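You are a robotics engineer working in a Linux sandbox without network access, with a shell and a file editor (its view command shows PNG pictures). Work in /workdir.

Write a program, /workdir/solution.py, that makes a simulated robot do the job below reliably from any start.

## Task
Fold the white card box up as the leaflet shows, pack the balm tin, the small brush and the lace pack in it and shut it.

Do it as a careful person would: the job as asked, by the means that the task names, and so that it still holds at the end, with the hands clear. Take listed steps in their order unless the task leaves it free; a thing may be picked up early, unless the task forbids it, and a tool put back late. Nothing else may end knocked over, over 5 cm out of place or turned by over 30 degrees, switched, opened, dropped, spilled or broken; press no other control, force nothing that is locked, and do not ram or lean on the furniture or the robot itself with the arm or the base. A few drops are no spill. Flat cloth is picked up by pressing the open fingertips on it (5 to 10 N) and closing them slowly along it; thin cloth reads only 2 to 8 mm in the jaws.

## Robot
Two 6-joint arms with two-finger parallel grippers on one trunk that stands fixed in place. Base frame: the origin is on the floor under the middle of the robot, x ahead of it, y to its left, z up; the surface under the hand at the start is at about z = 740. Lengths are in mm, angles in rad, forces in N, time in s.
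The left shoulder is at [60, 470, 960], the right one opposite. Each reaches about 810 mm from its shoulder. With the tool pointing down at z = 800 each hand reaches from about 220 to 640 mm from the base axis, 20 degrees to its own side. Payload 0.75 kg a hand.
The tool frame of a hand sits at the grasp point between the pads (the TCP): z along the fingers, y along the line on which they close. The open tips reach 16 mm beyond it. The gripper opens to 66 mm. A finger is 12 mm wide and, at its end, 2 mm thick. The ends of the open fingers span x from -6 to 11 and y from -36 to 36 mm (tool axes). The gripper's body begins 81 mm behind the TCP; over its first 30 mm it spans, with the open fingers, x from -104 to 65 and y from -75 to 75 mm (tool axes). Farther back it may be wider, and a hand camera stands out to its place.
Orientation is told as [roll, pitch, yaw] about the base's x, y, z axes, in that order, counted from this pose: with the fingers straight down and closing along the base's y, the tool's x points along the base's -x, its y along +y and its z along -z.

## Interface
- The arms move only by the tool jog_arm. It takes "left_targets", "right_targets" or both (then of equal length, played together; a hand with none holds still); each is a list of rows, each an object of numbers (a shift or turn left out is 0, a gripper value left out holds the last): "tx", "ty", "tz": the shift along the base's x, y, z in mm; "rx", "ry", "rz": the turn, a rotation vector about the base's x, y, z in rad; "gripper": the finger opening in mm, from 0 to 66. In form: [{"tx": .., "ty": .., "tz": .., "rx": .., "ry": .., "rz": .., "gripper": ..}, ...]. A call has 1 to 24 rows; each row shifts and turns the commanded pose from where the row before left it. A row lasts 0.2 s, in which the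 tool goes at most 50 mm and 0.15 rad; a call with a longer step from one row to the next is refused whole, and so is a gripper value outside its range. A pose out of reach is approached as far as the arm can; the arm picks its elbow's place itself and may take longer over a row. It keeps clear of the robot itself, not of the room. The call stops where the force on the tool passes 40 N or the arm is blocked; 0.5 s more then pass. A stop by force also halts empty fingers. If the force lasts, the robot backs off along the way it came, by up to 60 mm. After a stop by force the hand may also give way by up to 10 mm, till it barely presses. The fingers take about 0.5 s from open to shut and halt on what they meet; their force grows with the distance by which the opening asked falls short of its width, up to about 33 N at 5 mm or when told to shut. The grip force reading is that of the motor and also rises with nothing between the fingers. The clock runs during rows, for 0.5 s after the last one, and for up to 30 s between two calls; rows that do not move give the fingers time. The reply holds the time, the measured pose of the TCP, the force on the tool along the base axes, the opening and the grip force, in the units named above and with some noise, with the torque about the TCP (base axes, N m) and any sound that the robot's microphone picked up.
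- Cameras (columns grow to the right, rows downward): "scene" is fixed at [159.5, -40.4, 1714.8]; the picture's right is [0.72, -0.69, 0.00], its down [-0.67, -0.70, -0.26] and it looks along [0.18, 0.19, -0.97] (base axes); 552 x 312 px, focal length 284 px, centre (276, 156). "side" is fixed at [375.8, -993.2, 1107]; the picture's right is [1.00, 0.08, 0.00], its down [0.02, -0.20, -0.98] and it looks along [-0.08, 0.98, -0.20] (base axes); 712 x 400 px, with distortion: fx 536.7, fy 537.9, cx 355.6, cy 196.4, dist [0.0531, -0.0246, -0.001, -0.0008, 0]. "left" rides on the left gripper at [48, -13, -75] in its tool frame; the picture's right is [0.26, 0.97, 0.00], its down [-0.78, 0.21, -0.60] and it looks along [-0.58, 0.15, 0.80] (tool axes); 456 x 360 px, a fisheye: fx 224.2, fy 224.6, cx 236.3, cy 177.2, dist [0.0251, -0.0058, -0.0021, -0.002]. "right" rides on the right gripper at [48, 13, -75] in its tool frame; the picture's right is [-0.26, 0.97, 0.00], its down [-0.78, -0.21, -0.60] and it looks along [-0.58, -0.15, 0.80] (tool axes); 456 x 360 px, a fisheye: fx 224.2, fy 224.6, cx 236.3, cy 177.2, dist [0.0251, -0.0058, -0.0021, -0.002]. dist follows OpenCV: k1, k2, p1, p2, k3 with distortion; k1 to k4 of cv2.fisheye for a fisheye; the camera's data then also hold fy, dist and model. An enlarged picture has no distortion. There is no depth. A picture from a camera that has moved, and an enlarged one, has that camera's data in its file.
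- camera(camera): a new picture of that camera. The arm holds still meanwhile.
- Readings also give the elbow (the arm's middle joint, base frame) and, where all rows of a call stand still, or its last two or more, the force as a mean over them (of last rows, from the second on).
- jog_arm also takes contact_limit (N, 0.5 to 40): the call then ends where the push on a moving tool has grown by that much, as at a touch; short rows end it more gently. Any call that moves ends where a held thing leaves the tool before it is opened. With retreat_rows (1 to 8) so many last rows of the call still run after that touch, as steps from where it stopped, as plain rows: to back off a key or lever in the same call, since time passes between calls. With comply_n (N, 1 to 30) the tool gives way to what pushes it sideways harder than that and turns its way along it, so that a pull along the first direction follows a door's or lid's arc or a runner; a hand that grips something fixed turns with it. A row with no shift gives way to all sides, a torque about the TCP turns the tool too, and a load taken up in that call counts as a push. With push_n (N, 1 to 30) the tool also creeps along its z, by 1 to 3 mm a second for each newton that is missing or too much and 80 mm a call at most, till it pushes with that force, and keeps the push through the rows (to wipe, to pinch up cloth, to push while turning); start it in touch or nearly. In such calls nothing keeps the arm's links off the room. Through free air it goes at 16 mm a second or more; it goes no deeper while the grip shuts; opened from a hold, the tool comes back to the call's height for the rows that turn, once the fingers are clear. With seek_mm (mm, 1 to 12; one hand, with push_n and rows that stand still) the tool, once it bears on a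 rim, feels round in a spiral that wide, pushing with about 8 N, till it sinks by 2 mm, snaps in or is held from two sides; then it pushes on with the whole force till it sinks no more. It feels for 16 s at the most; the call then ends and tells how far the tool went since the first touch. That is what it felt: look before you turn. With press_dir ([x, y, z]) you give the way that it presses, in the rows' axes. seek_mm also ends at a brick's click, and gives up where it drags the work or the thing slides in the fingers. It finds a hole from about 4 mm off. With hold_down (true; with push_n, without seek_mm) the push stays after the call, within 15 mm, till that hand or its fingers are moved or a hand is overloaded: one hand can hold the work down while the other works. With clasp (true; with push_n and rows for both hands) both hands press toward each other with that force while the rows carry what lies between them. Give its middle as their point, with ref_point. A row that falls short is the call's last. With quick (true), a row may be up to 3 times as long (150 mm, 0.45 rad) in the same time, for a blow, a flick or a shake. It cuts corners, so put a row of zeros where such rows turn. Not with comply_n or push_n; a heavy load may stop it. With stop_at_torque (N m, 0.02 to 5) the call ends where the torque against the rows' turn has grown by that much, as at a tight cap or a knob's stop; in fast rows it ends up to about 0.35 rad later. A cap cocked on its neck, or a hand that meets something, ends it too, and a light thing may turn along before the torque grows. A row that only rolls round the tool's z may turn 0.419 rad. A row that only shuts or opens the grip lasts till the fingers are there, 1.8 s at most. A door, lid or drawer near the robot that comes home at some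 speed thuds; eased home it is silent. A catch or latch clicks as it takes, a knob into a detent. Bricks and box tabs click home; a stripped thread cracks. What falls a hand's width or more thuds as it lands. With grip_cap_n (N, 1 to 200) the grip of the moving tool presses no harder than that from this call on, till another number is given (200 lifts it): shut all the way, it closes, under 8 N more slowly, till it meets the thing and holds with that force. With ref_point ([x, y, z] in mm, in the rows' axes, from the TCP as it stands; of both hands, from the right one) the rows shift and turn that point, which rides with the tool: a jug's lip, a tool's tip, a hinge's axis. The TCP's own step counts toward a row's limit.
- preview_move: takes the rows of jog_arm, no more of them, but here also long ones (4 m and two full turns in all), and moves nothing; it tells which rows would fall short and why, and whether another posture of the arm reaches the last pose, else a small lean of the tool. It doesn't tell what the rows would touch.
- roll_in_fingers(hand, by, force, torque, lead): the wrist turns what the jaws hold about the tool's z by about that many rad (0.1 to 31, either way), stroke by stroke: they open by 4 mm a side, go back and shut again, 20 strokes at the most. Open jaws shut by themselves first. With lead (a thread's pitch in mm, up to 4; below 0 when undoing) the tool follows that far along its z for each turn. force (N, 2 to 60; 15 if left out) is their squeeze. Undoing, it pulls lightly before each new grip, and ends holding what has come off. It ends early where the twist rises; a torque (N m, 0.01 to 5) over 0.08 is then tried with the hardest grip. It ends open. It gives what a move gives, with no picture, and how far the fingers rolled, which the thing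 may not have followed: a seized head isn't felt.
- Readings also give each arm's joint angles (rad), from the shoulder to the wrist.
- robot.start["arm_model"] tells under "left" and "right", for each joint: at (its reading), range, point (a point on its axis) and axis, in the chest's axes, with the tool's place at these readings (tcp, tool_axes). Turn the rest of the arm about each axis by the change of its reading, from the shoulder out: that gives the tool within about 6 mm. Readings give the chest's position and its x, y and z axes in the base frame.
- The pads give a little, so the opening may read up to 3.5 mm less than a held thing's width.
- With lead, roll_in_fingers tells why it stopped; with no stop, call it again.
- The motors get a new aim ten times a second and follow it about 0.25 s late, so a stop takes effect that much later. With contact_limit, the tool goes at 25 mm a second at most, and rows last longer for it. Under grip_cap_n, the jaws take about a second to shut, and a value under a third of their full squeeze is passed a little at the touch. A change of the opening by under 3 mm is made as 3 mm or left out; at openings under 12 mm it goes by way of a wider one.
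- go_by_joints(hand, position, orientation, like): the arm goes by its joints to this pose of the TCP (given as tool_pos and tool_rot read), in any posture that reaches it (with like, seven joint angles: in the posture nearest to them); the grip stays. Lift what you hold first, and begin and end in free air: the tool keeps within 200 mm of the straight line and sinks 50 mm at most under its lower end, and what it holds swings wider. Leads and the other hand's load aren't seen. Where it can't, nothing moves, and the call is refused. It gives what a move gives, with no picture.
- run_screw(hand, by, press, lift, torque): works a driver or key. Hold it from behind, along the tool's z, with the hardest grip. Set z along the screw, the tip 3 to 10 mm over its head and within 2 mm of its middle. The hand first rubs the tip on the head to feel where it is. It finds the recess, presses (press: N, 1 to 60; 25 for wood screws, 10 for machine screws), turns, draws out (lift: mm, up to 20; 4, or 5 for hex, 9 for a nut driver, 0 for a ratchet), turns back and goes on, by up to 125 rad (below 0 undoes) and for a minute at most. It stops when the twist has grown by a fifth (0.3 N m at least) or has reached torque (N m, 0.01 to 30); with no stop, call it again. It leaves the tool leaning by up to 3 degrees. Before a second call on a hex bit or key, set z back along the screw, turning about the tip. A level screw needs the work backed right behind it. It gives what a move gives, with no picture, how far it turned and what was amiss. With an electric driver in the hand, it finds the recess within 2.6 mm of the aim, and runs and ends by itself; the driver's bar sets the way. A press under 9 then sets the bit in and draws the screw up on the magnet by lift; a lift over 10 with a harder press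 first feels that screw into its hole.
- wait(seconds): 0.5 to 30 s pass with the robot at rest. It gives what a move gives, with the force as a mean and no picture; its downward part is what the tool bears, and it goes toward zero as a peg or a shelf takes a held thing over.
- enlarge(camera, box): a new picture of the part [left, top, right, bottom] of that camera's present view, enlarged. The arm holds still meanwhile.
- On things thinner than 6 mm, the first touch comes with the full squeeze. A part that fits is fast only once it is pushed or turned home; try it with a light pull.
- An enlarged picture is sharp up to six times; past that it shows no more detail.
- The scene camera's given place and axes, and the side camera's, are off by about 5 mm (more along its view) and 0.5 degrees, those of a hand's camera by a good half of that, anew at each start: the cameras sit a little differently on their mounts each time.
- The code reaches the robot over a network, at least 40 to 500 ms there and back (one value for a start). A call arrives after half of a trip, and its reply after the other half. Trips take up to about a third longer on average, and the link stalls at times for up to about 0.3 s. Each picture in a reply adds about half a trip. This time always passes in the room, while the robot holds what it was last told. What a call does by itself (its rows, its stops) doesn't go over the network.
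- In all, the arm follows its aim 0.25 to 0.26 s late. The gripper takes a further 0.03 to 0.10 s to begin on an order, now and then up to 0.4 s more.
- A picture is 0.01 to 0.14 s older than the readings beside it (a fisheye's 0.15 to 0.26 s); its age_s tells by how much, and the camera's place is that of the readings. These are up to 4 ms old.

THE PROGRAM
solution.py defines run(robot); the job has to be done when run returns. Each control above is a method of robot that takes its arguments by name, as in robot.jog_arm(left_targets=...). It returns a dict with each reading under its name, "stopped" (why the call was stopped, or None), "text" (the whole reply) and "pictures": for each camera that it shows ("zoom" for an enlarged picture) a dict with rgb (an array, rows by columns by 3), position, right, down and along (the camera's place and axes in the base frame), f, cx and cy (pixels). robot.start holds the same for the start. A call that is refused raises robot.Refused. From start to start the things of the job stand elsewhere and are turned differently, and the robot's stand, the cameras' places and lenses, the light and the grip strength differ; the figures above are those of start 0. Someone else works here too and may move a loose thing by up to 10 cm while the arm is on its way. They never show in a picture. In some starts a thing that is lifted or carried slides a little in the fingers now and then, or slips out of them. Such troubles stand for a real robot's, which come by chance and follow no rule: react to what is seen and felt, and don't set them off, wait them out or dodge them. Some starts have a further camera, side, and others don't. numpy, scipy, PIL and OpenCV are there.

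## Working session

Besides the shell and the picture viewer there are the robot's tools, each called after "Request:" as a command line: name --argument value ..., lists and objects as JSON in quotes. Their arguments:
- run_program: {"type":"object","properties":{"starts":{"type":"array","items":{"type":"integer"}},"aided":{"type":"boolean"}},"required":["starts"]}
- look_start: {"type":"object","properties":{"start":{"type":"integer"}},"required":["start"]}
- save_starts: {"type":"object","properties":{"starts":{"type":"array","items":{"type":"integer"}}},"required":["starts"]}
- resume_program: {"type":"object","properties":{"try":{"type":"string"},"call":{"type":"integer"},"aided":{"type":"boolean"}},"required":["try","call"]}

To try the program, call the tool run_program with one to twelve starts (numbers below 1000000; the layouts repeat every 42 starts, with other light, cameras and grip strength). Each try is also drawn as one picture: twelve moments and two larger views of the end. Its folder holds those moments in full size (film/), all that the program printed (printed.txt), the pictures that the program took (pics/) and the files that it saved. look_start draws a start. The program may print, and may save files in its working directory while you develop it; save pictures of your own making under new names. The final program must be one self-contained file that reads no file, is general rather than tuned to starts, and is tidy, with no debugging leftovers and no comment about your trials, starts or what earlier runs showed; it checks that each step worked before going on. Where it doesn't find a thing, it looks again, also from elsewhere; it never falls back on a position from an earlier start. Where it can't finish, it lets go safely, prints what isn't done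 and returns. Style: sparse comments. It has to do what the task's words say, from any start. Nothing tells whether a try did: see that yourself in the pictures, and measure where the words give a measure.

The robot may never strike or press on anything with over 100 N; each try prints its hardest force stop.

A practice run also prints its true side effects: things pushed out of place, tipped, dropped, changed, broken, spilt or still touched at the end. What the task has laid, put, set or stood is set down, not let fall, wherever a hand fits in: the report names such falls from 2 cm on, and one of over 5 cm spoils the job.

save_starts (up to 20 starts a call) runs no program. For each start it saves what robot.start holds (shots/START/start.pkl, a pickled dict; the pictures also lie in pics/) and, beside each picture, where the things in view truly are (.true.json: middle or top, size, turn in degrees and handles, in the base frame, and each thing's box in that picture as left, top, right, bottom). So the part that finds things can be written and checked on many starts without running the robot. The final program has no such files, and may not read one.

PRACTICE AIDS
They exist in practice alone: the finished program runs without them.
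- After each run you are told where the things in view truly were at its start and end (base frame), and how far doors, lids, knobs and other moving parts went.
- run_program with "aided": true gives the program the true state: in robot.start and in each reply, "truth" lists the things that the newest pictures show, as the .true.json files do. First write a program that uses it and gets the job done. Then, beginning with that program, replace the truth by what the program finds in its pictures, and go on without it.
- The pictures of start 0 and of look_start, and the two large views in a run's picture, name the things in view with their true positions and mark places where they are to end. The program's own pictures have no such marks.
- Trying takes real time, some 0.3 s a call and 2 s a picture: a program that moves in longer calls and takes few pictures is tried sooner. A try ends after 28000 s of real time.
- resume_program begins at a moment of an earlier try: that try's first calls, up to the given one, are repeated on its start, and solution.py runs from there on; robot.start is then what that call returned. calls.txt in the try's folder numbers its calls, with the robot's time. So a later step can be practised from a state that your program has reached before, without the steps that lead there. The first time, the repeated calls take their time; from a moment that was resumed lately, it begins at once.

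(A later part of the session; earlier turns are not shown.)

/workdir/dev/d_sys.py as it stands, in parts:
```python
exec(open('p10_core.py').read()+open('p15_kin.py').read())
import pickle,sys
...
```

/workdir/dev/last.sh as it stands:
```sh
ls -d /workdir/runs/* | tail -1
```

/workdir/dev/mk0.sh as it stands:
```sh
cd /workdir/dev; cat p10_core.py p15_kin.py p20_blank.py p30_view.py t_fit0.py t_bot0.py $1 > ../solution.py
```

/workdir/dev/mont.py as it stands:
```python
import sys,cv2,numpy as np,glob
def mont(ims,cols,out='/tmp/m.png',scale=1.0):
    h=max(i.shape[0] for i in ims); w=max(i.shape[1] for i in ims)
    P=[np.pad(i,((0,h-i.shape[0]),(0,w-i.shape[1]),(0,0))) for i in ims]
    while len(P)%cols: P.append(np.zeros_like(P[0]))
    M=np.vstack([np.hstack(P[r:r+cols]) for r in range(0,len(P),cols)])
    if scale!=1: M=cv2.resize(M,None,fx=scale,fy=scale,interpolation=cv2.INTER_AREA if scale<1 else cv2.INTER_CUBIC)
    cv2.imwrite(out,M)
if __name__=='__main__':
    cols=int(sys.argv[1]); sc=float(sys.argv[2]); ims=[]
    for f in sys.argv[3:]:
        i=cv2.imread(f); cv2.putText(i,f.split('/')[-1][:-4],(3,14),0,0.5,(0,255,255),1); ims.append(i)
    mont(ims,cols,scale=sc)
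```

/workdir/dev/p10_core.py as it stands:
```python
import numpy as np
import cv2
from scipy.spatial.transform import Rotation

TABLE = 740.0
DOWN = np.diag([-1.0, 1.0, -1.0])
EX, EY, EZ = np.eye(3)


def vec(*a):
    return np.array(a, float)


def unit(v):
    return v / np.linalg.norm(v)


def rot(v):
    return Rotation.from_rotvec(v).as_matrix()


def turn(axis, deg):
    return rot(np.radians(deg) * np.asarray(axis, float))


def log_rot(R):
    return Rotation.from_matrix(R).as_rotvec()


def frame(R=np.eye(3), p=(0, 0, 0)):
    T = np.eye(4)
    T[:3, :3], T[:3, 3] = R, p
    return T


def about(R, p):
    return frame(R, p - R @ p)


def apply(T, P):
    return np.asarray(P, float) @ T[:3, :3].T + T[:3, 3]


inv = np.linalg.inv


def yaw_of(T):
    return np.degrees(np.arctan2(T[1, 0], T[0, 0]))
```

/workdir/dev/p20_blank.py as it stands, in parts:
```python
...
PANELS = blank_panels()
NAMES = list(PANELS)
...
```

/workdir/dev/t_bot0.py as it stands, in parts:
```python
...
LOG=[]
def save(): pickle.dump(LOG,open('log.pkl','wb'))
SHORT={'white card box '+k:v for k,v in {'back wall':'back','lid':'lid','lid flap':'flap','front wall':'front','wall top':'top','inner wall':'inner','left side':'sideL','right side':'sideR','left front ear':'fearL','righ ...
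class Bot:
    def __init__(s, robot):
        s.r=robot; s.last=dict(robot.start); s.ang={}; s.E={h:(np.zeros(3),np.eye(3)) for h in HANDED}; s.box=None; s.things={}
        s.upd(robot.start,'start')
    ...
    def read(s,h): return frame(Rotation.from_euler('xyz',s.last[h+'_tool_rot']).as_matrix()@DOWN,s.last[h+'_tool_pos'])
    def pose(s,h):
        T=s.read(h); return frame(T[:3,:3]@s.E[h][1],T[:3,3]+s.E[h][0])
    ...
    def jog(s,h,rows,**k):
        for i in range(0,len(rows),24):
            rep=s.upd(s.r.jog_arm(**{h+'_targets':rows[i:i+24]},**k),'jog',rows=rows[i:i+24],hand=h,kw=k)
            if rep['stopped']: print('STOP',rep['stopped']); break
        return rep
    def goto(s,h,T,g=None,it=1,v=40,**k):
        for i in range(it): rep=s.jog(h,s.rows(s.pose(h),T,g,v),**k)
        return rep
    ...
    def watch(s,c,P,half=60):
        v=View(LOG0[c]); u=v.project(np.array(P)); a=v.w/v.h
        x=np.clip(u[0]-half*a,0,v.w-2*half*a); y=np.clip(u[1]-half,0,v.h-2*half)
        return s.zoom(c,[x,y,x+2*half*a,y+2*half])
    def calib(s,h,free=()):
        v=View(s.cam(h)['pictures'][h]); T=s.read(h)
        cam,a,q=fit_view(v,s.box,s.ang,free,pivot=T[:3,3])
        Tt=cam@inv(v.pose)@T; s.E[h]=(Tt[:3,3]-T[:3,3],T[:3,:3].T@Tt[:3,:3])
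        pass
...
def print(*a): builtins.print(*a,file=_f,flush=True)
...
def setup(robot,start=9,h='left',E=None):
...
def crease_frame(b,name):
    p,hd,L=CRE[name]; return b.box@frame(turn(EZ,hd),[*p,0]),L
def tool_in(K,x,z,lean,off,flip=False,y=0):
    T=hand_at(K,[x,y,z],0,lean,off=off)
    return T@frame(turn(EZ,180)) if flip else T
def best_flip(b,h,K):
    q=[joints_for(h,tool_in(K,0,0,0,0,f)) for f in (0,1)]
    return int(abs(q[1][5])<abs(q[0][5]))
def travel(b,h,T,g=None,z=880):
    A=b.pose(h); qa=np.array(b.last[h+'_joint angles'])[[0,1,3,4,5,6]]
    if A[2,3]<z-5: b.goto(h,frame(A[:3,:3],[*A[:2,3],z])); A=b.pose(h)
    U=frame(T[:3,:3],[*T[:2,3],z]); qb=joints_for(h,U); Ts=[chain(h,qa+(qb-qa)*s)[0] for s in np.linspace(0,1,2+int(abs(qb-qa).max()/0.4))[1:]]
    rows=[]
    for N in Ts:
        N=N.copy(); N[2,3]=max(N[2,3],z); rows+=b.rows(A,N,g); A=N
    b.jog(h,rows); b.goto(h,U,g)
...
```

```bash
cd /workdir; cat $(sh dev/last.sh)/out.txt
```

```text
#13 sideR grip phi -0 w 35.9 8.5 Fz 10.5 in [-12.8   0.7   1.7] lean -0.8 [449.0, 267.0] 7.0
#15 sideR tilt phi 0 w 10.0 0.0 Fz 3.4 in [-11.1  -5.5   0.5] lean 45.2 [456.0, 265.0] 7.0
#18 sideR up phi -0 w 25.0 0.1 Fz -5.3 in [-10.1  -3.3  44.3] lean 44.6 [452.0, 266.0] 7.0
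#30 wingR grip phi 0 w 63.0 9.6 Fz 24.8 in [21.7 -1.2  1.3] lean -2.9 [453.0, 266.0] 7.0
#32 wingR tilt phi 0 w 47.4 0.3 Fz 11.2 in [22.6 -3.2  2.8] lean 15.0 [461.0, 267.0] 6.0
#34 wingR tilt phi 0 w 5.8 0.0 Fz 1.3 in [21.2 -4.2  3.8] lean 28.2 [471.0, 269.0] 4.0
#36 wingR tilt phi 0 w 0.0 7.2 Fz 3.0 in [19.8 -4.1  3.7] lean 28.0 [471.0, 269.0] 4.0
#39 wingR up phi 0 w 15.0 0.0 Fz -5.6 in [20.7 -4.7 48.2] lean 26.3 [468.0, 267.0] 5.0
#51 flap grip phi 0 w 60.7 12.8 Fz 34.7 in [19.9  2.4  0.6] lean -2.5 [470.0, 272.0] 5.0
#53 flap tilt phi 30 w 43.1 0.1 Fz 11.9 in [12.  -1.8 -0.9] lean 45.3 [470.0, 270.0] 5.0
#56 flap up phi 30 w 58.3 0.1 Fz -5.4 in [ 8.5 -5.4 43.2] lean 45.4 [469.0, 268.0] 4.0
#68 wingL grip phi 0 w 63.5 6.8 Fz 31.4 in [21.6  2.4  0.7] lean -2.4 [468.0, 269.0] 5.0
#70 wingL tilt phi 0 w 30.8 0.0 Fz 4.7 in [17.9 -2.3  1.6] lean 44.5 [463.0, 271.0] 6.0
#73 wingL up phi 0 w 45.8 0.1 Fz -4.8 in [13.3 -2.2 50.2] lean 46.0 [465.0, 273.0] 6.0
```

```bash
cd /workdir/dev; cat > show.py <<'E'
import sys,pickle,cv2,numpy as np,glob
from mont import mont
run=sorted(glob.glob('/workdir/runs/*'))[-1] if sys.argv[1]=='.' else glob.glob('/workdir/runs/'+sys.argv[1]+'*')[0]
L=pickle.load(open(run+'/log.pkl','rb')); ims=[]
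for i in sys.argv[4:]:
    for p in L[int(i)][1]['pictures'].values():
        im=np.ascontiguousarray(p['rgb'][:,:,::-1]); im=np.clip(im*(200/np.percentile(im,97)),0,255).astype(np.uint8); cv2.putText(im,'#'+i,(3,22),0,0.8,(0,255,255),2); ims.append(im)
mont(ims,int(sys.argv[2]),scale=float(sys.argv[3]))
E
python3 show.py . 3 0.6 13 34 51 53 70 73
```

```text
(no output)
```

View /tmp/m.png

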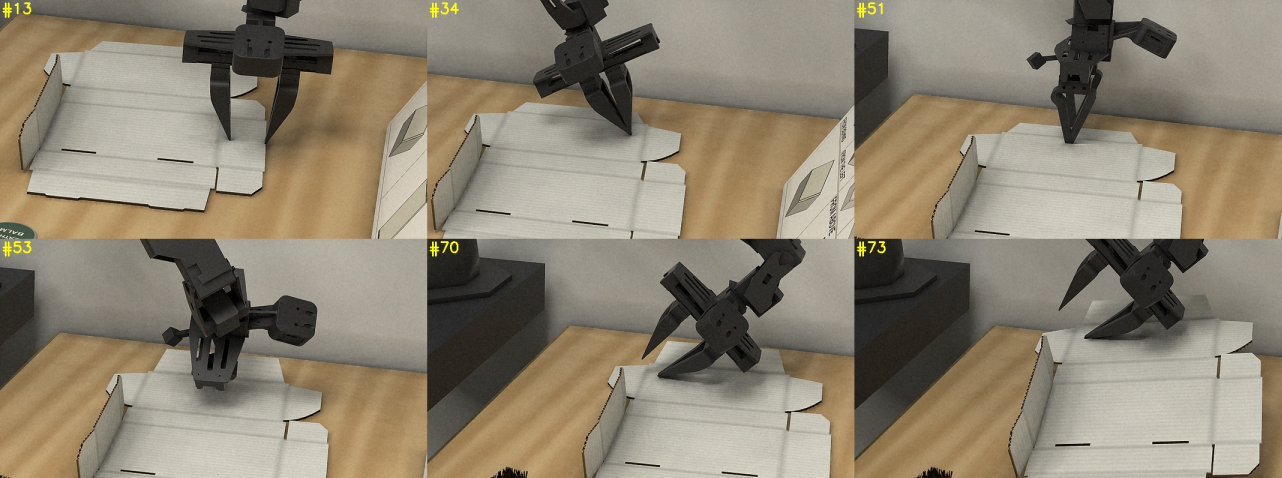

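```bash
cd /workdir/dev; cat > d_lay.py <<'E'
exec(open('p10_core.py').read()+open('p20_blank.py').read())
import json,glob
from mont import mont
def truth(s):
    T={}
    for f in glob.glob(f'/workdir/shots/{s}/pics/*.true.json'):
        for t in json.load(open(f))['things']: T[t['name']]=t
    return T
if __name__=='__main__':
  ims=[]
  for s in range(40):
    T=truth(s); im=np.full((150,250,3),255,np.uint8); px=lambda P:np.round(np.c_[(680-P[:,1])/4,(750-P[:,0])/4]).astype(np.int32)
    t=T['white card box']; B=frame(turn(EZ,t['yaw']),t['centre'])
    for n in NAMES: cv2.polylines(im,[px(apply(B,[(*p,0) for p in PANELS[n][3]]))],True,(90,90,90),1)
    for n,c in (('balm tin',(0,150,0)),('small brush',(0,80,160)),('lace pack',(255,0,0))):
        if n in T:
            t=T[n]; a,b=np.array(t['size'][:2])/2
            cv2.fillPoly(im,[px(apply(frame(turn(EZ,t['yaw']),t['centre']),[(a,b,0),(-a,b,0),(-a,-b,0),(a,-b,0)]))],c)
    for n,t in T.items():
        if 'leaflet' in n: 
            cv2.circle(im,tuple(px(np.array([t['centre']]))[0]),4,(0,0,255),-1)
    cv2.ellipse(im,tuple(px(np.array([[60,-470]]))[0]),(186,186),0,0,360,(200,0,200),1)
    cv2.ellipse(im,tuple(px(np.array([[60,470]]))[0]),(150,150),0,0,360,(0,200,200),1)
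    cv2.line(im,(0,142),(250,142),(0,0,0),1); cv2.rectangle(im,(0,0),(249,149),(200,200,200)); cv2.putText(im,str(s),(2,12),0,.45,(0,0,0),1); ims.append(im)
  mont(ims,6); print([n for n in T])
E
python3 d_lay.py
```

```text
['white card box', 'balm tin', 'white card box inside', 'small brush', 'lace pack', 'white card box left side', 'white card box left back ear', 'white card box left front ear', 'white card box back wall', 'white card box left lid wing', 'white card box front wall', 'white card box wall top', 'white card box lid', 'white card box inner wall', 'white card box right side', 'blue cream dauber']
```

View /tmp/m.png

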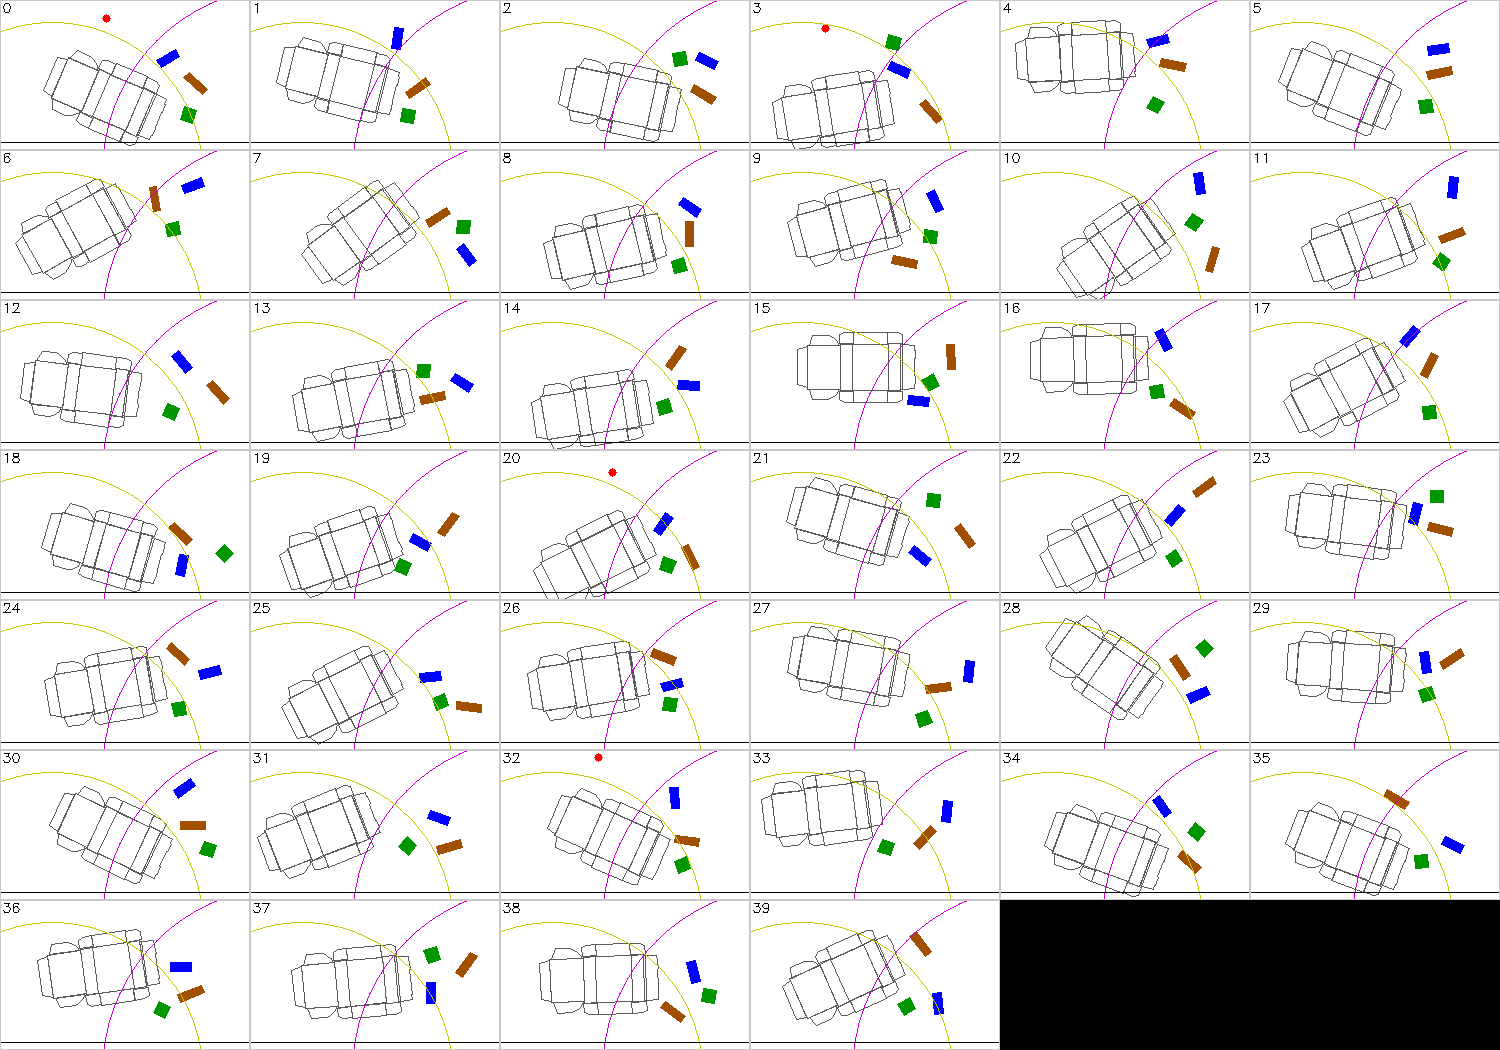

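```bash
cd /workdir/dev; cat >> t_bot0.py <<'E'
def pinch2(b,name,N=12,cap=6,steps=(2,2,2,3,3,4,5,6,6,6,6),amax=16,lean0=None,h='left',cam='side',far=True,log=(0,1,2,4,6,8,10),half=22):
    K,L=crease_frame(b,name); f=best_flip(b,h,K); at=apply(inv(b.box),apply(K,[-20,0,15])); s=-1 if f else 1
    phi=np.radians(b.ang[name]); a=min(63-L*np.cos(phi),amax); lean=(-2.0 if phi<0.05 else 0) if lean0 is None else lean0
    def S(t):
        b.watch(cam,apply(b.box,at),half); K2,_=crease_frame(b,name); T=inv(K2)@b.pose(h); w=b.last[h+'_width']
        print(f'#{len(LOG)-1}',name,t,'phi %.1f'%b.ang[name],'w',w,b.last[h+'_grasp_force'],'F',K[:3,:3].T@b.last[h+'_ft_force'],'in',apply(T,[0,s*w/2,16]),'lean %.1f'%np.degrees(np.arctan2(-T[0,2],-T[2,2])),b.tb[0][:2])
    T=tool_in(K,a,60,lean,33,f)
    if far: travel(b,h,T,66)
    b.goto(h,T,66,it=2); b.calib(h); b.E[h][0][2]+=2.5
    b.goto(h,tool_in(K,a,6,lean,33,f),it=3)
    for k in range(12):
        b.jog(h,[{'tz':-1.5}])
        if b.last[h+'_ft_force'][2]>N: break
    S('press')
    b.jog(h,[{'gripper':0}],grip_cap_n=cap); S('grip')
    for i,d in enumerate(steps):
        w=b.last[h+'_width']; tip=apply(b.pose(h),[0,s*w/2,16]); r=np.radians(d)*K[:3,1]
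        dz=float(np.clip((b.last[h+'_ft_force'][2]-N)/4,-1.5,1.5))
        b.jog(h,[dict(rx=r[0],ry=r[1],rz=r[2],tz=dz)],ref_point=[float(x) for x in tip-b.pose(h)[:3,3]])
        if i in log: S('tilt')
        if b.last[h+'_width']<w-6: S('lost'); break
    w=b.last[h+'_width']; g=min(66,w+15); u=-b.pose(h)[:3,1]*s*(g-w)/2+[0,0,8]
    b.jog(h,[dict(tx=u[0],ty=u[1],tz=u[2],gripper=g)]); b.jog(h,[{'tz':25}]*2); S('up')
E
cat > e13.py <<'E'
def run(robot):
    b,W,path=setup(robot); h='left'
    pinch2(b,'sideR',12,6)
    pinch2(b,'wingL',12,6,amax=20)
    save()
E
sh mk0.sh e13.py
```

```text
(no output)
```

Request:
resume_program --try "015_start9" --call 116 --aided true

```text
start 9: the program crashed; ended at 162 s after 31 calls; force stops 0; side effects: none; picture: runs/017_start9/film.png
truly, at the start (base frame, mm): white card box middle [471.0, 230.0, 741.0], turned 15.0 degrees; balm tin middle [405.0, -40.0, 750.0], turned 173.0 degrees; white card box inside top [471.0, 232.0, 743.0], turned 15.0 degrees; small brush middle [304.0, 63.0, 750.0], turned -100.0 degrees; lace pack middle [547.0, -58.0, 749.0], turned -156.0 degrees; white card box back wall middle [447.0, 323.0, 741.0], turned to -0.0 degrees (shut 90.0, open 0.0); white card box left back ear middle [335.0, 293.0, 741.0], turned to 0.0 degrees (shut 90.0, open 0.0); white card box left side middle [359.0, 200.0, 741.0], turned to 0.0 degrees (shut 90.0, open 0.0); white card box lid middle [423.0, 411.0, 741.0], turned to -0.0 degrees (shut 90.0, open 0.0); white card box left lid wing middle [321.0, 387.0, 741.0], turned to 0.0 degrees (shut 90.0, open 0.0); white card box right back ear middle [559.0, 352.0, 741.0], turned to 0.0 degrees (shut 90.0, open 0.0); white card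 box front wall middle [496.0, 137.0, 741.0], turned to -0.0 degrees (shut 90.0, open 0.0); white card box left front ear middle [384.0, 106.0, 741.0], turned to -0.0 degrees (shut 90.0, open 0.0); white card box right side middle [584.0, 260.0, 741.0], turned to 0.0 degrees (shut 90.0, open 0.0); white card box right lid wing middle [525.0, 441.0, 741.0], turned to 0.0 degrees (shut 90.0, open 0.0); white card box wall top middle [503.0, 110.0, 741.0], turned to -0.0 degrees (shut 90.0, open 0.0)
truly, at the end (base frame, mm): white card box middle [457.0, 268.0, 741.0], turned 7.0 degrees; balm tin middle [405.0, -40.0, 750.0], turned 173.0 degrees; white card box inside top [456.0, 269.0, 743.0], turned 7.0 degrees; small brush middle [304.0, 63.0, 750.0], turned -100.0 degrees; lace pack middle [547.0, -58.0, 749.0], turned -156.0 degrees; white card box right side middle [572.0, 281.0, 742.0], turned to 0.2 degrees (shut 90.0, open 0.0); white card box right back ear middle [561.0, 376.0, 742.0], turned to 0.7 degrees (shut 90.0, open 0.0); white card box right front ear middle [583.0, 185.0, 742.0], turned to 0.3 degrees (shut 90.0, open 0.0); white card box back wall middle [445.0, 363.0, 741.0], turned to 0.0 degrees (shut 90.0, open 0.0); white card box front wall middle [468.0, 172.0, 742.0], turned to 0.1 degrees (shut 90.0, open 0.0); white card box wall top middle [471.0, 144.0, 742.0], turned to 0.0 degrees (shut 90.0, open 0.0); white card box right lid wing middle [539.0, 469.0, 742.0], turned to 0.5 degrees (shut 90.0, open 0.0); white card box inner wall middle [475.0, 117.0, 742.0], turned to 0.0 degrees (shut 90.0, open 0.0); white card box left side middle [363.0, 257.0, 766.0], turned to 82.6 degrees (shut 90.0, open 0.0); white card box lid middle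 [435.0, 454.0, 741.0], turned to -0.0 degrees (shut 90.0, open 0.0); white card box left back ear middle [348.0, 351.0, 765.0], turned to -6.8 degrees (shut 90.0, open 0.0)
truly, parts that move: white card box back wall turns from 90 (shut) to 0 (open) degrees: -0 at the start, -0 to 0.1 on the way, 0 at the end; white card box left back ear turns from 90 (shut) to 0 (open) degrees: 0 at the start, -6.8 to 0 on the way, -6.8 at the end; white card box left side turns from 90 (shut) to 0 (open) degrees: 0 at the start, 0 to 82.8 on the way, 82.6 at the end; white card box lid turns from 90 (shut) to 0 (open) degrees: -0 at the start, -0.1 to -0 on the way, -0 at the end; white card box left lid wing turns from 90 (shut) to 0 (open) degrees: 0 at the start, 0 to 0 on the way, 0 at the end; white card box right back ear turns from 90 (shut) to 0 (open) degrees: 0 at the start, 0 to 0.8 on the way, 0.7 at the end; white card box front wall turns from 90 (shut) to 0 (open) degrees: -0 at the start, -0 to 0.1 on the way, 0.1 at the end; white card box left front ear turns from 90 (shut) to 0 (open) degrees: -0 at the start, -6.5 to -0 on the way, -6.5 at the end
Traceback (most recent call last):
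  File "solution.py", line 471, in run
    pinch2(b,'wingL',12,6,amax=20)
    ~~~~~~^^^^^^^^^^^^^^^^^^^^^^^^
  File "solution.py", line 447, in pinch2
    phi=np.radians(b.ang[name]); a=min(63-L*np.cos(phi),amax); lean=(-2.0 if phi<0.05 else 0) if lean0 is None else lean0
                   ~~~~~^^^^^^
KeyError: 'wingL'
```

```bash
cd /workdir; cat $(sh dev/last.sh)/out.txt
```

```text
#18 sideR press phi 0.0 w 66.0 0.6 F [ 2.3 -1.7 12.3] in [15.5 -2.1  1.2] lean -2.3 [453.0, 268.0]
#20 sideR grip phi 0.4 w 64.2 6.9 F [ 0.3  0.9 12.8] in [15.1 -1.9  1.2] lean -2.1 [454.0, 268.0]
#22 sideR tilt phi 2.5 w 64.1 6.8 F [-1.5  2.6 13.9] in [14.8 -2.   1.3] lean -0.6 [454.0, 268.0]
#24 sideR tilt phi 5.6 w 64.0 6.9 F [-4.8  2.3 12. ] in [14.8 -1.9  1. ] lean 1.7 [454.0, 268.0]
#26 sideR tilt phi 8.2 w 63.8 6.5 F [-3.6  1.2 11.7] in [14.8 -2.3  1.2] lean 3.7 [454.0, 268.0]
#28 sideR lost phi 0.2 w 55.0 1.6 F [ 4.4 -3.   9.7] in [17.3 -3.   1.1] lean 7.2 [461.0, 267.0]
#31 sideR up phi 0.2 w 65.8 0.0 F [ 0.1  1.2 -5.8] in [20.7 -5.6 37.1] lean 5.4 [457.0, 268.0]
```

```bash
cd /workdir/dev; python3 show.py . 3 0.65 18 20 22 24 26 28
```

```text
Traceback (most recent call last):
  File "/workdir/dev/show.py", line 4, in <module>
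    L=pickle.load(open(run+'/log.pkl','rb')); ims=[]
                  ~~~~^^^^^^^^^^^^^^^^^^^^^
FileNotFoundError: [Errno 2] No such file or directory: '/workdir/runs/017_start9/log.pkl'
```

View /tmp/m.png

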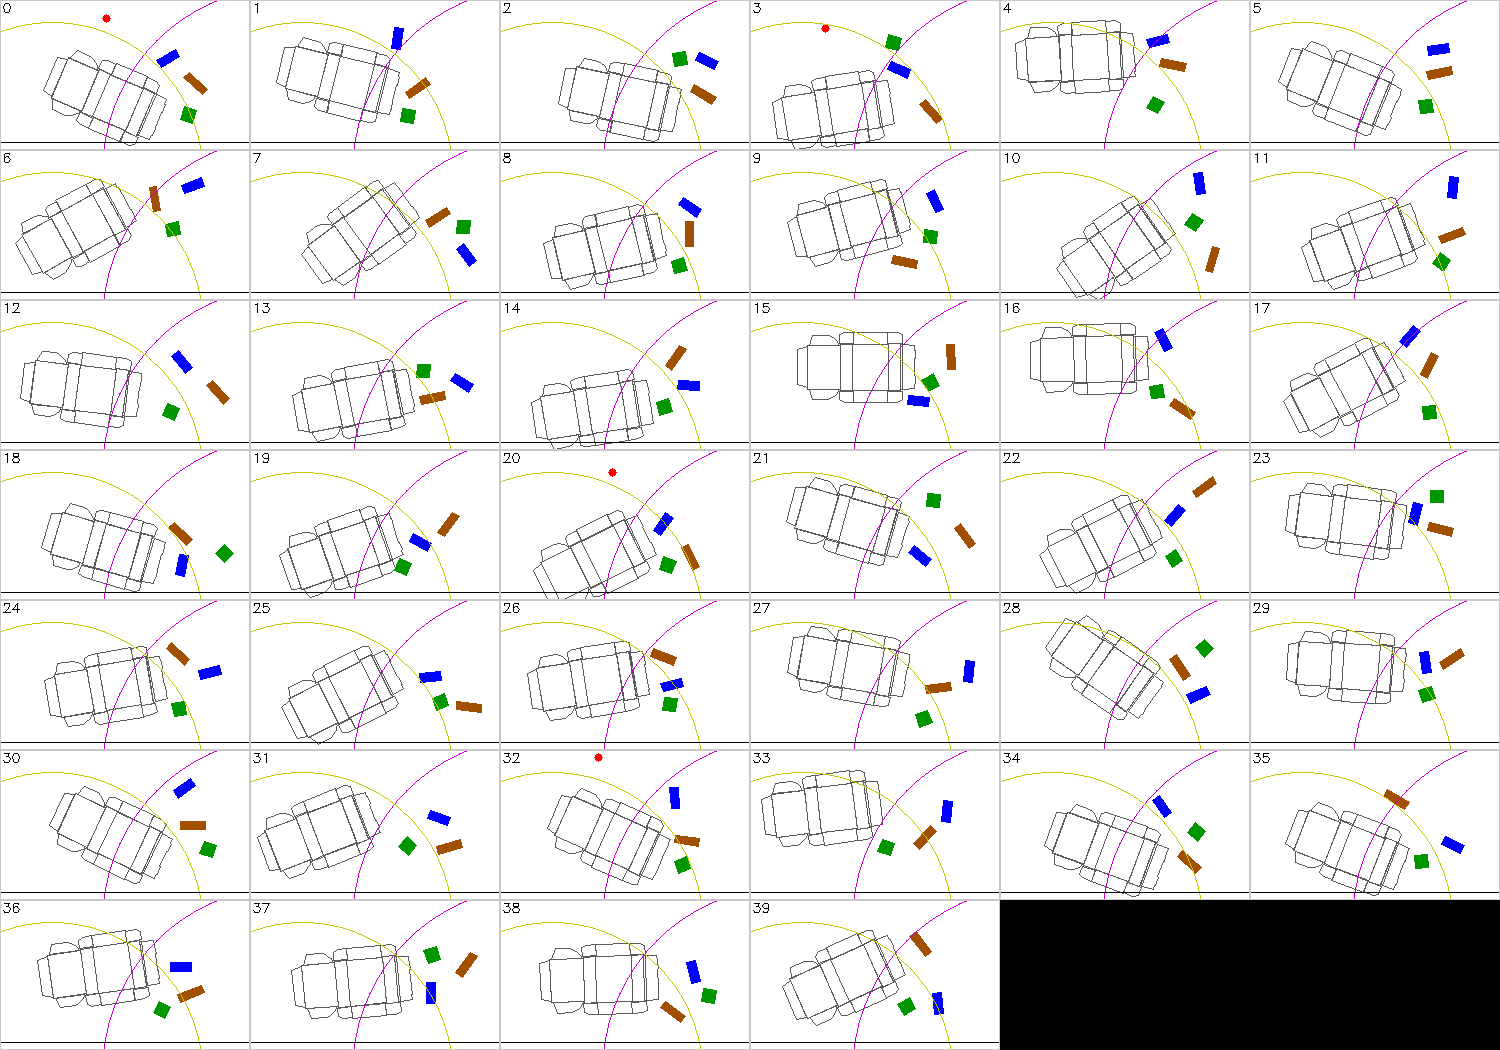

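```bash
cd /workdir/dev; rm /tmp/m.png; R=$(sh last.sh)/pics; python3 mont.py 3 0.65 $(ls $R/*zoom.png | tail -7 | head -6)
python3 - <<'E'
s=open('t_bot0.py').read()
s=s.replace("s.ang={};","s.ang={n:0.0 for n in NAMES[1:]};")
s+='''
import atexit; atexit.register(save)
'''
open('t_bot0.py','w').write(s)
E
```

```text
(no output)
```

View /tmp/m.png

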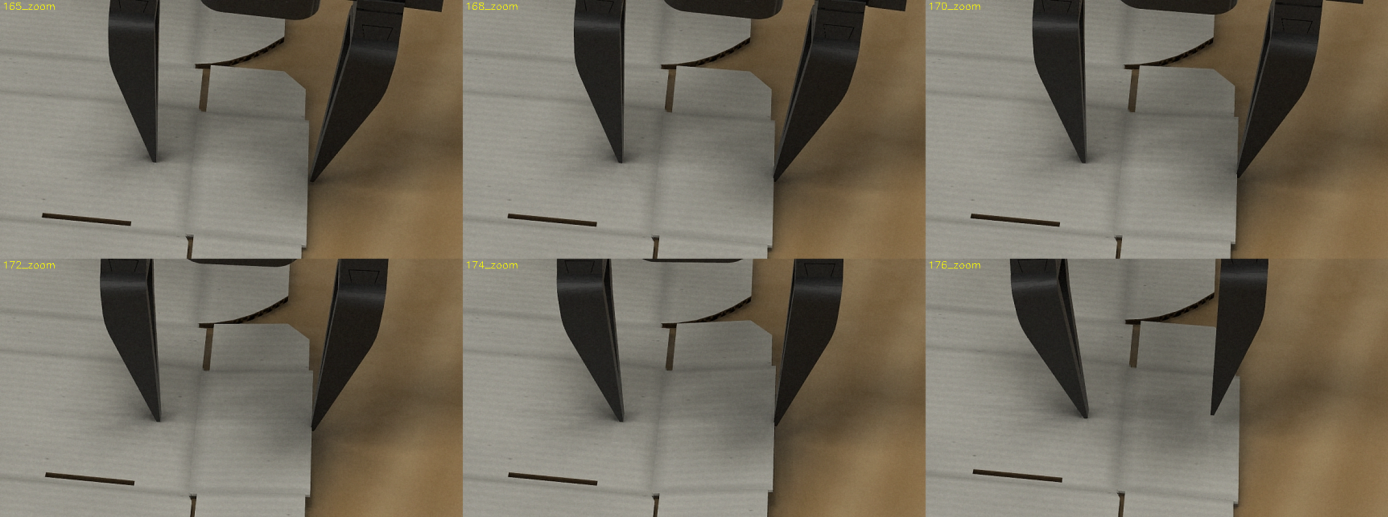

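```bash
cd /workdir/dev; sed -i "s/if b.last\[h+'_width'\]<w-6: S('lost'); break/if b.last[h+'_width']<w-6 and phi<0.2: S('lost'); break/" t_bot0.py
cat > e14.py <<'E'
def run(robot):
    b,W,path=setup(robot); h='left'
    pinch2(b,'flap',12,8,steps=(5,5,5,5,5,5,5,5),amax=20,log=range(9),half=45)
    K,L=crease_frame(b,'flap'); f=best_flip(b,h,K); phi=b.ang['flap']; ph=np.radians(phi)
    g=lambda rho: tool_in(K,-rho*np.cos(ph),rho*np.sin(ph),phi-90,0,f)
    b.goto(h,g(70),40,it=2); b.goto(h,g(15),40,it=2); b.jog(h,[{'gripper':0}],grip_cap_n=200); W('grip',at=(0,100,60),half=90)
    B=b.box.copy(); T0=inv(B)@b.pose(h)
    for a in (8,16,24,32,40,50):
        path([B@about(turn(EX,a),vec(0,71.5,0))@T0]); W(f'lift {a}',at=(0,100,60),half=90); print('    lid',b.ang['lid'],'back',b.ang['back'])
    b.jog(h,[{'gripper':40}]); b.goto(h,b.pose(h)@frame(p=[0,0,-40])); W('let go',at=(0,100,60),half=90)
E
sh mk0.sh e14.py
```

```text
(no output)
```

Request:
resume_program --try "016_start9" --call 172 --aided true

```text
start 9: the program ran to its end; ended at 257 s after 56 calls; force stops 2, the hardest at 40 N; side effects: none; picture: runs/018_start9/film.png
truly, at the start (base frame, mm): white card box middle [471.0, 230.0, 741.0], turned 15.0 degrees; balm tin middle [405.0, -40.0, 750.0], turned 173.0 degrees; white card box inside top [471.0, 232.0, 743.0], turned 15.0 degrees; small brush middle [304.0, 63.0, 750.0], turned -100.0 degrees; lace pack middle [547.0, -58.0, 749.0], turned -156.0 degrees; white card box back wall middle [447.0, 323.0, 741.0], turned to -0.0 degrees (shut 90.0, open 0.0); white card box left back ear middle [335.0, 293.0, 741.0], turned to 0.0 degrees (shut 90.0, open 0.0); white card box left side middle [359.0, 200.0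, 741.0], turned to 0.0 degrees (shut 90.0, open 0.0); white card box lid middle [423.0, 411.0, 741.0], turned to -0.0 degrees (shut 90.0, open 0.0); white card box left lid wing middle [321.0, 387.0, 741.0], turned to 0.0 degrees (shut 90.0, open 0.0); white card box right back ear middle [559.0, 352.0, 741.0], turned to 0.0 degrees (shut 90.0, open 0.0); white card box front wall middle [496.0, 137.0, 741.0], turned to -0.0 degrees (shut 90.0, open 0.0); white card box left front ear middle [384.0, 106.0, 741.0], turned to -0.0 degrees (shut 90.0, open 0.0); white card box right side middle [584.0, 260.0, 741.0], turned to 0.0 degrees (shut 90.0, open 0.0); white card box right lid wing middle [525.0, 441.0, 741.0], turned to 0.0 degrees (shut 90.0, open 0.0); white card box wall top middle [503.0, 110.0, 741.0], turned to -0.0 degrees (shut 90.0, open 0.0)
truly, at the end (base frame, mm): white card box middle [469.0, 268.0, 742.0], turned 4.0 degrees; balm tin middle [405.0, -40.0, 750.0], turned 173.0 degrees; white card box inside top [469.0, 269.0, 743.0], turned 4.0 degrees; small brush middle [304.0, 63.0, 750.0], turned -100.0 degrees; lace pack middle [547.0, -58.0, 749.0], turned -156.0 degrees; white card box back wall middle [462.0, 364.0, 742.0], turned to -0.0 degrees (shut 90.0, open 0.0); white card box lid middle [455.0, 455.0, 741.0], turned to 0.0 degrees (shut 90.0, open 0.0); white card box left back ear middle [364.0, 356.0, 765.0], turned to -6.8 degrees (shut 90.0, open 0.0); white card box right lid wing middle [560.0, 465.0, 742.0], turned to 0.6 degrees (shut 90.0, open 0.0); white card box lid flap middle [448.0, 537.0, 754.0], turned to 37.0 degrees (shut 90.0, open 0.0); white card box right back ear middle [577.0, 372.0, 742.0], turned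 to 0.8 degrees (shut 90.0, open 0.0); white card box left lid wing middle [349.0, 450.0, 742.0], turned to 0.3 degrees (shut 90.0, open 0.0); white card box left side middle [374.0, 261.0, 766.0], turned to 82.5 degrees (shut 90.0, open 0.0); white card box right side middle [585.0, 277.0, 742.0], turned to 0.1 degrees (shut 90.0, open 0.0); white card box front wall middle [476.0, 172.0, 741.0], turned to 0.0 degrees (shut 90.0, open 0.0); white card box left front ear middle [378.0, 163.0, 765.0], turned to -6.5 degrees (shut 90.0, open 0.0)
truly, parts that move: white card box back wall turns from 90 (shut) to 0 (open) degrees: -0 at the start, -0.2 to -0 on the way, -0 at the end; white card box left back ear turns from 90 (shut) to 0 (open) degrees: 0 at the start, -6.8 to 0 on the way, -6.8 at the end; white card box left side turns from 90 (shut) to 0 (open) degrees: 0 at the start, 0 to 82.8 on the way, 82.5 at the end; white card box lid turns from 90 (shut) to 0 (open) degrees: -0 at the start, -0 to 0.1 on the way, 0 at the end; white card box left lid wing turns from 90 (shut) to 0 (open) degrees: 0 at the start, 0 to 0.3 on the way, 0.3 at the end; white card box right back ear turns from 90 (shut) to 0 (open) degrees: 0 at the start, 0 to 1.2 on the way, 0.8 at the end; white card box front wall turns from 90 (shut) to 0 (open) degrees: -0 at the start, -0 to 0.1 on the way, 0 at the end; white card box left front ear turns from 90 (shut) to 0 (open) degrees: -0 at the start, -6.5 to -0 on the way, -6.5 at the end
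```

```bash
cd /workdir; sed -e 's/sideL=.. fearL=-. bearL=-.//' $(sh dev/last.sh)/out.txt
```

```text
#14 flap press phi 29.6 w 66.0 0.0 F [-0.4  2.4 12.1] in [19.4 -1.7  3.4] lean -0.2 [469.0, 268.0]
#16 flap grip phi 30.9 w 33.5 4.2 F [-0.  -0.1  6.9] in [ 2.5 -1.   3.7] lean -0.4 [469.0, 268.0]
#18 flap tilt phi 36.0 w 32.9 7.4 F [ 0.1  2.2 14.1] in [ 2.3 -1.2  3.5] lean 4.3 [469.0, 268.0]
#20 flap tilt phi 41.4 w 32.8 7.5 F [-0.4 -1.6 10.6] in [ 2.9 -0.8  3.3] lean 9.3 [469.0, 268.0]
#22 flap tilt phi 46.7 w 32.5 6.3 F [ 1.6 -3.   9.6] in [ 3.2 -0.9  3.1] lean 14.3 [469.0, 268.0]
#24 flap tilt phi 52.2 w 32.4 5.5 F [-1.  -4.1 10.5] in [ 3.4 -1.6  3. ] lean 19.4 [469.0, 268.0]
#26 flap tilt phi 57.3 w 32.2 5.8 F [ 0.6 -6.1 10.2] in [ 3.8 -2.4  2.6] lean 24.4 [469.0, 268.0]
#28 flap tilt phi 62.6 w 32.0 5.5 F [-0.1 -7.6 14.5] in [ 3.8 -3.   2.1] lean 29.6 [469.0, 268.0]
#30 flap tilt phi 68.1 w 31.4 8.6 F [ 0.8 -8.5 13.1] in [ 3.7 -3.8  2.2] lean 34.6 [469.0, 268.0]
#32 flap tilt phi 73.7 w 31.0 6.6 F [-1.1 -6.   8.9] in [ 3.6 -4.1  2.2] lean 39.7 [469.0, 268.0]
#35 flap up phi 37.0 w 46.0 0.1 F [ 0.1  4.1 -4.5] in [ 2.4 -6.9 47.6] lean 40.2 [469.0, 268.0]
STOP stopped in row 9 (left hand): the force on the tool passed its limit at 40 N (the readings are from after the stop); the commanded pose is now the measured one
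STOP stopped in row 4 (left hand): the force on the tool passed its limit at 40 N (the readings are from after the stop); the commanded pose is now the measured one
STOP stopped in row 3 (left hand): the arm was blocked; the commanded pose is now the measured one
STOP stopped in row 3 (left hand): the arm was blocked; the commanded pose is now the measured one
#41 grip tip [  0.2 238.3  40. ] w 0.0 26.0 F [ 5.7  0.7 -2.7] [469.0, 268.0, 742.0] 4.0 0 flap=37 sideL=82 bearL=-7
#43 lift 8 tip [  2.1 231.1  61.7] w 0.0 26.2 F [ 7.5  1.8 -3.4] [469.0, 268.0, 742.0] 4.0 0 flap=37 sideL=82 bearL=-7
    lid 0.0 back -0.0
#45 lift 16 tip [  0.5 223.4  83.6] w 0.0 26.1 F [ 9.3  1.1 -2.3] [469.0, 268.0, 742.0] 4.0 0 flap=37 sideL=82 bearL=-7
    lid 0.0 back -0.0
#47 lift 24 tip [ -1.3 205.9 102.7] w 0.0 25.7 F [ 3.2 -0.7 -4.4] [469.0, 268.0, 742.0] 4.0 0 flap=37 
    lid 0.0 back -0.0
#49 lift 32 tip [ -2.1 190.9 119.8] w 0.0 25.9 F [ 0.3 -1.3 -4.9] [469.0, 268.0, 742.0] 4.0 0 flap=37 
    lid 0.0 back -0.0
#51 lift 40 tip [  0.3 174.4 139.2] w 0.0 25.9 F [-0.6 -0.1 -4.5] [469.0, 268.0, 742.0] 4.0 0 flap=37 
    lid 0.0 back -0.0
#53 lift 50 tip [  3.8 150.8 162.3] w 0.0 25.4 F [-7.5  3.  -0.8] [469.0, 268.0, 742.0] 4.0 0 flap=37 
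    lid 0.0 back -0.0
#56 let go tip [  6.3 137.7 191.3] w 40.0 0.1 F [-1.2  0.7 -4.5] [469.0, 268.0, 742.0] 4.0 0 flap=37 
```

```bash
cd /workdir/dev; cat > e15.py <<'E'
def run(robot):
    b,W,path=setup(robot); h='left'
    pinch2(b,'flap',16,6,steps=(5,5,5,5,5,5,5,5),amax=20,log=range(9),half=45)
    K,L=crease_frame(b,'flap'); f=best_flip(b,h,K); phi=b.ang['flap']; ph=np.radians(phi)
    g=lambda rho: tool_in(K,-rho*np.cos(ph),rho*np.sin(ph),max(phi-90,-15),0,f)
    b.goto(h,g(70),50,it=2); b.goto(h,g(15),50,it=2); b.jog(h,[{'gripper':0}],grip_cap_n=200); W('grip',at=(0,100,60),half=90)
    B=b.box.copy(); T0=inv(B)@b.pose(h)
    for a in (8,16,24,32,40,50):
        path([B@about(turn(EX,a),vec(0,71.5,0))@T0]); W(f'lift {a}',at=(0,100,60),half=90)
    b.jog(h,[{'gripper':40}]); b.goto(h,b.pose(h)@frame(p=[0,0,-40])); W('let go',at=(0,100,60),half=90)
E
sh mk0.sh e15.py
```

```text
(no output)
```

Request:
resume_program --try "018_start9" --call 207 --aided true

```text
start 9: the program ran to its end; ended at 295 s after 60 calls; force stops 1, the hardest at 40 N; side effects: none; picture: runs/019_start9/film.png
truly, at the start (base frame, mm): white card box middle [471.0, 230.0, 741.0], turned 15.0 degrees; balm tin middle [405.0, -40.0, 750.0], turned 173.0 degrees; white card box inside top [471.0, 232.0, 743.0], turned 15.0 degrees; small brush middle [304.0, 63.0, 750.0], turned -100.0 degrees; lace pack middle [547.0, -58.0, 749.0], turned -156.0 degrees; white card box back wall middle [447.0, 323.0, 741.0], turned to -0.0 degrees (shut 90.0, open 0.0); white card box left back ear middle [335.0, 293.0, 741.0], turned to 0.0 degrees (shut 90.0, open 0.0); white card box left side middle [359.0, 200.0, 741.0], turned to 0.0 degrees (shut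 90.0, open 0.0); white card box lid middle [423.0, 411.0, 741.0], turned to -0.0 degrees (shut 90.0, open 0.0); white card box left lid wing middle [321.0, 387.0, 741.0], turned to 0.0 degrees (shut 90.0, open 0.0); white card box right back ear middle [559.0, 352.0, 741.0], turned to 0.0 degrees (shut 90.0, open 0.0); white card box front wall middle [496.0, 137.0, 741.0], turned to -0.0 degrees (shut 90.0, open 0.0); white card box left front ear middle [384.0, 106.0, 741.0], turned to -0.0 degrees (shut 90.0, open 0.0); white card box right side middle [584.0, 260.0, 741.0], turned to 0.0 degrees (shut 90.0, open 0.0); white card box right lid wing middle [525.0, 441.0, 741.0], turned to 0.0 degrees (shut 90.0, open 0.0); white card box wall top middle [503.0, 110.0, 741.0], turned to -0.0 degrees (shut 90.0, open 0.0)
truly, at the end (base frame, mm): white card box middle [484.0, 219.0, 742.0], turned 8.0 degrees; balm tin middle [405.0, -40.0, 750.0], turned 173.0 degrees; white card box inside top [484.0, 220.0, 743.0], turned 8.0 degrees; small brush middle [304.0, 63.0, 750.0], turned -100.0 degrees; lace pack middle [547.0, -58.0, 749.0], turned -156.0 degrees; white card box lid flap middle [447.0, 483.0, 757.0], turned to 50.6 degrees (shut 90.0, open 0.0); white card box lid middle [458.0, 404.0, 741.0], turned to 0.3 degrees (shut 90.0, open 0.0); white card box right lid wing middle [562.0, 422.0, 742.0], turned to 0.5 degrees (shut 90.0, open 0.0); white card box back wall middle [471.0, 314.0, 742.0], turned to -0.4 degrees (shut 90.0, open 0.0); white card box left lid wing middle [353.0, 393.0, 742.0], turned to 0.3 degrees (shut 90.0, open 0.0); white card box left back ear middle [374.0, 300.0, 766.0], turned to -6.8 degrees (shut 90.0, open 0.0);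 white card box right back ear middle [586.0, 330.0, 742.0], turned to 0.3 degrees (shut 90.0, open 0.0); white card box left side middle [390.0, 206.0, 766.0], turned to 82.4 degrees (shut 90.0, open 0.0); white card box right side middle [599.0, 235.0, 742.0], turned to 0.9 degrees (shut 90.0, open 0.0); white cream jar middle [395.0, -355.0, 760.0], turned -90.0 degrees; brown cream jar middle [320.0, -355.0, 760.0], turned -90.0 degrees
truly, parts that move: white card box back wall turns from 90 (shut) to 0 (open) degrees: -0 at the start, -0.4 to 7 on the way, -0.4 at the end; white card box left back ear turns from 90 (shut) to 0 (open) degrees: 0 at the start, -6.8 to 0 on the way, -6.8 at the end; white card box left side turns from 90 (shut) to 0 (open) degrees: 0 at the start, 0 to 82.5 on the way, 82.4 at the end; white card box lid turns from 90 (shut) to 0 (open) degrees: -0 at the start, -0.1 to 8.1 on the way, 0.3 at the end; white card box left lid wing turns from 90 (shut) to 0 (open) degrees: 0 at the start, 0 to 0.3 on the way, 0.3 at the end; white card box right back ear turns from 90 (shut) to 0 (open) degrees: 0 at the start, 0 to 0.8 on the way, 0.3 at the end; white card box front wall turns from 90 (shut) to 0 (open) degrees: -0 at the start, -0 to 3.3 on the way, 3.3 at the end; white card box left front ear turns from 90 (shut) to 0 (open) degrees: -0 at the start, -0 to -0 on the way, -0 at the end
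```

```bash
cd /workdir; sed -e 's/sideL=.. //; s/.earL=-.//g' $(sh dev/last.sh)/out.txt
```

```text
#18 flap press phi 37.0 w 65.9 0.1 F [  0.8 -10.5  16.2] in [18.8  0.4  2.6] lean 0.1 [469.0, 268.0]
#20 flap grip phi 37.1 w 47.9 5.8 F [ 2.9 -8.1 14.5] in [18.6  0.8  2.5] lean -0.3 [471.0, 271.0]
#22 flap tilt phi 47.7 w 44.2 5.0 F [ 3.2 -2.1 11.9] in [18.   1.2  2.8] lean 4.7 [473.0, 272.0]
#24 flap tilt phi 55.4 w 42.1 5.2 F [ 2.8 -0.1 15.4] in [17.6  1.6  2.4] lean 9.9 [474.0, 273.0]
#26 flap tilt phi 63.7 w 39.7 3.6 F [ 2.5 -2.3 13.9] in [16.6  1.5  2.4] lean 14.8 [474.0, 273.0]
#28 flap tilt phi 65.9 w 28.6 3.0 F [-0.2 -2.8  9.3] in [4.3 1.  2.2] lean 19.9 [474.0, 270.0]
#30 flap tilt phi 73.2 w 25.0 5.8 F [ 0.5 -6.2 12.7] in [2.7 0.3 2.1] lean 25.1 [474.0, 270.0]
#32 flap tilt phi 78.1 w 25.0 5.9 F [ 1.1 -7.6 15.5] in [ 2.8 -0.3  1.6] lean 29.8 [474.0, 270.0]
#34 flap tilt phi 83.4 w 24.8 5.2 F [ 1.2 -7.8 14.1] in [ 3.8 -1.1  0.9] lean 34.8 [474.0, 271.0]
#36 flap tilt phi 88.6 w 24.6 5.3 F [-0.  -7.8 12.8] in [ 3.6 -1.5  0.9] lean 40.0 [474.0, 271.0]
#39 flap up phi 46.7 w 39.6 0.2 F [ 1.4  5.3 -5.9] in [ 3.2 -2.6 45.8] lean 40.3 [474.0, 273.0]
STOP stopped in row 1 (left hand): the force on the tool passed its limit at 40 N (the readings are from after the stop); the commanded pose is now the measured one
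#45 grip tip [ -1.6 255.7  12.3] w 1.8 32.9 F [-2.3  0.6  9.4] [476.0, 280.0, 742.0] 4.0 0 flap=74 
#47 lift 8 tip [ -2.5 252.8  26.8] w 1.8 33.0 F [ 5.5  1.7 -3.7] [473.0, 279.0, 743.0] 4.0 1 lid=3 flap=77 
#49 lift 16 tip [ -2.1 245.6  61.6] w 1.8 32.8 F [ 6.2  0.4 -4.4] [478.0, 280.0, 747.0] 4.0 3 back=5 lid=6 flap=76 
#51 lift 24 tip [ -3.4 239.4  86.6] w 1.8 32.8 F [ 3.4 -1.  -4.4] [477.0, 275.0, 756.0] 4.0 6 back=6 lid=7 flap=80 
#53 lift 32 tip [ -8.9 233.  106.7] w 1.8 32.6 F [ 0.   0.7 -4.7] [479.0, 267.0, 763.0] 3.0 9 back=6 lid=7 flap=84 
#55 lift 40 tip [ -9.3 226.9 126.7] w 1.8 33.2 F [-1.4  0.6 -4.3] [481.0, 257.0, 771.0] 3.0 12 front=3 back=7 lid=8 flap=88 
#57 lift 50 tip [-12.3 218.  157.5] w 1.8 33.5 F [-8.2  2.6 -0.7] [488.0, 244.0, 786.0] 3.0 16 front=3 back=7 lid=8 flap=94 
#60 let go tip [ 13.2 221.3 182.6] w 39.8 0.1 F [-1.   1.4 -3.4] [484.0, 219.0, 742.0] 8.0 0 front=3 flap=51 
```

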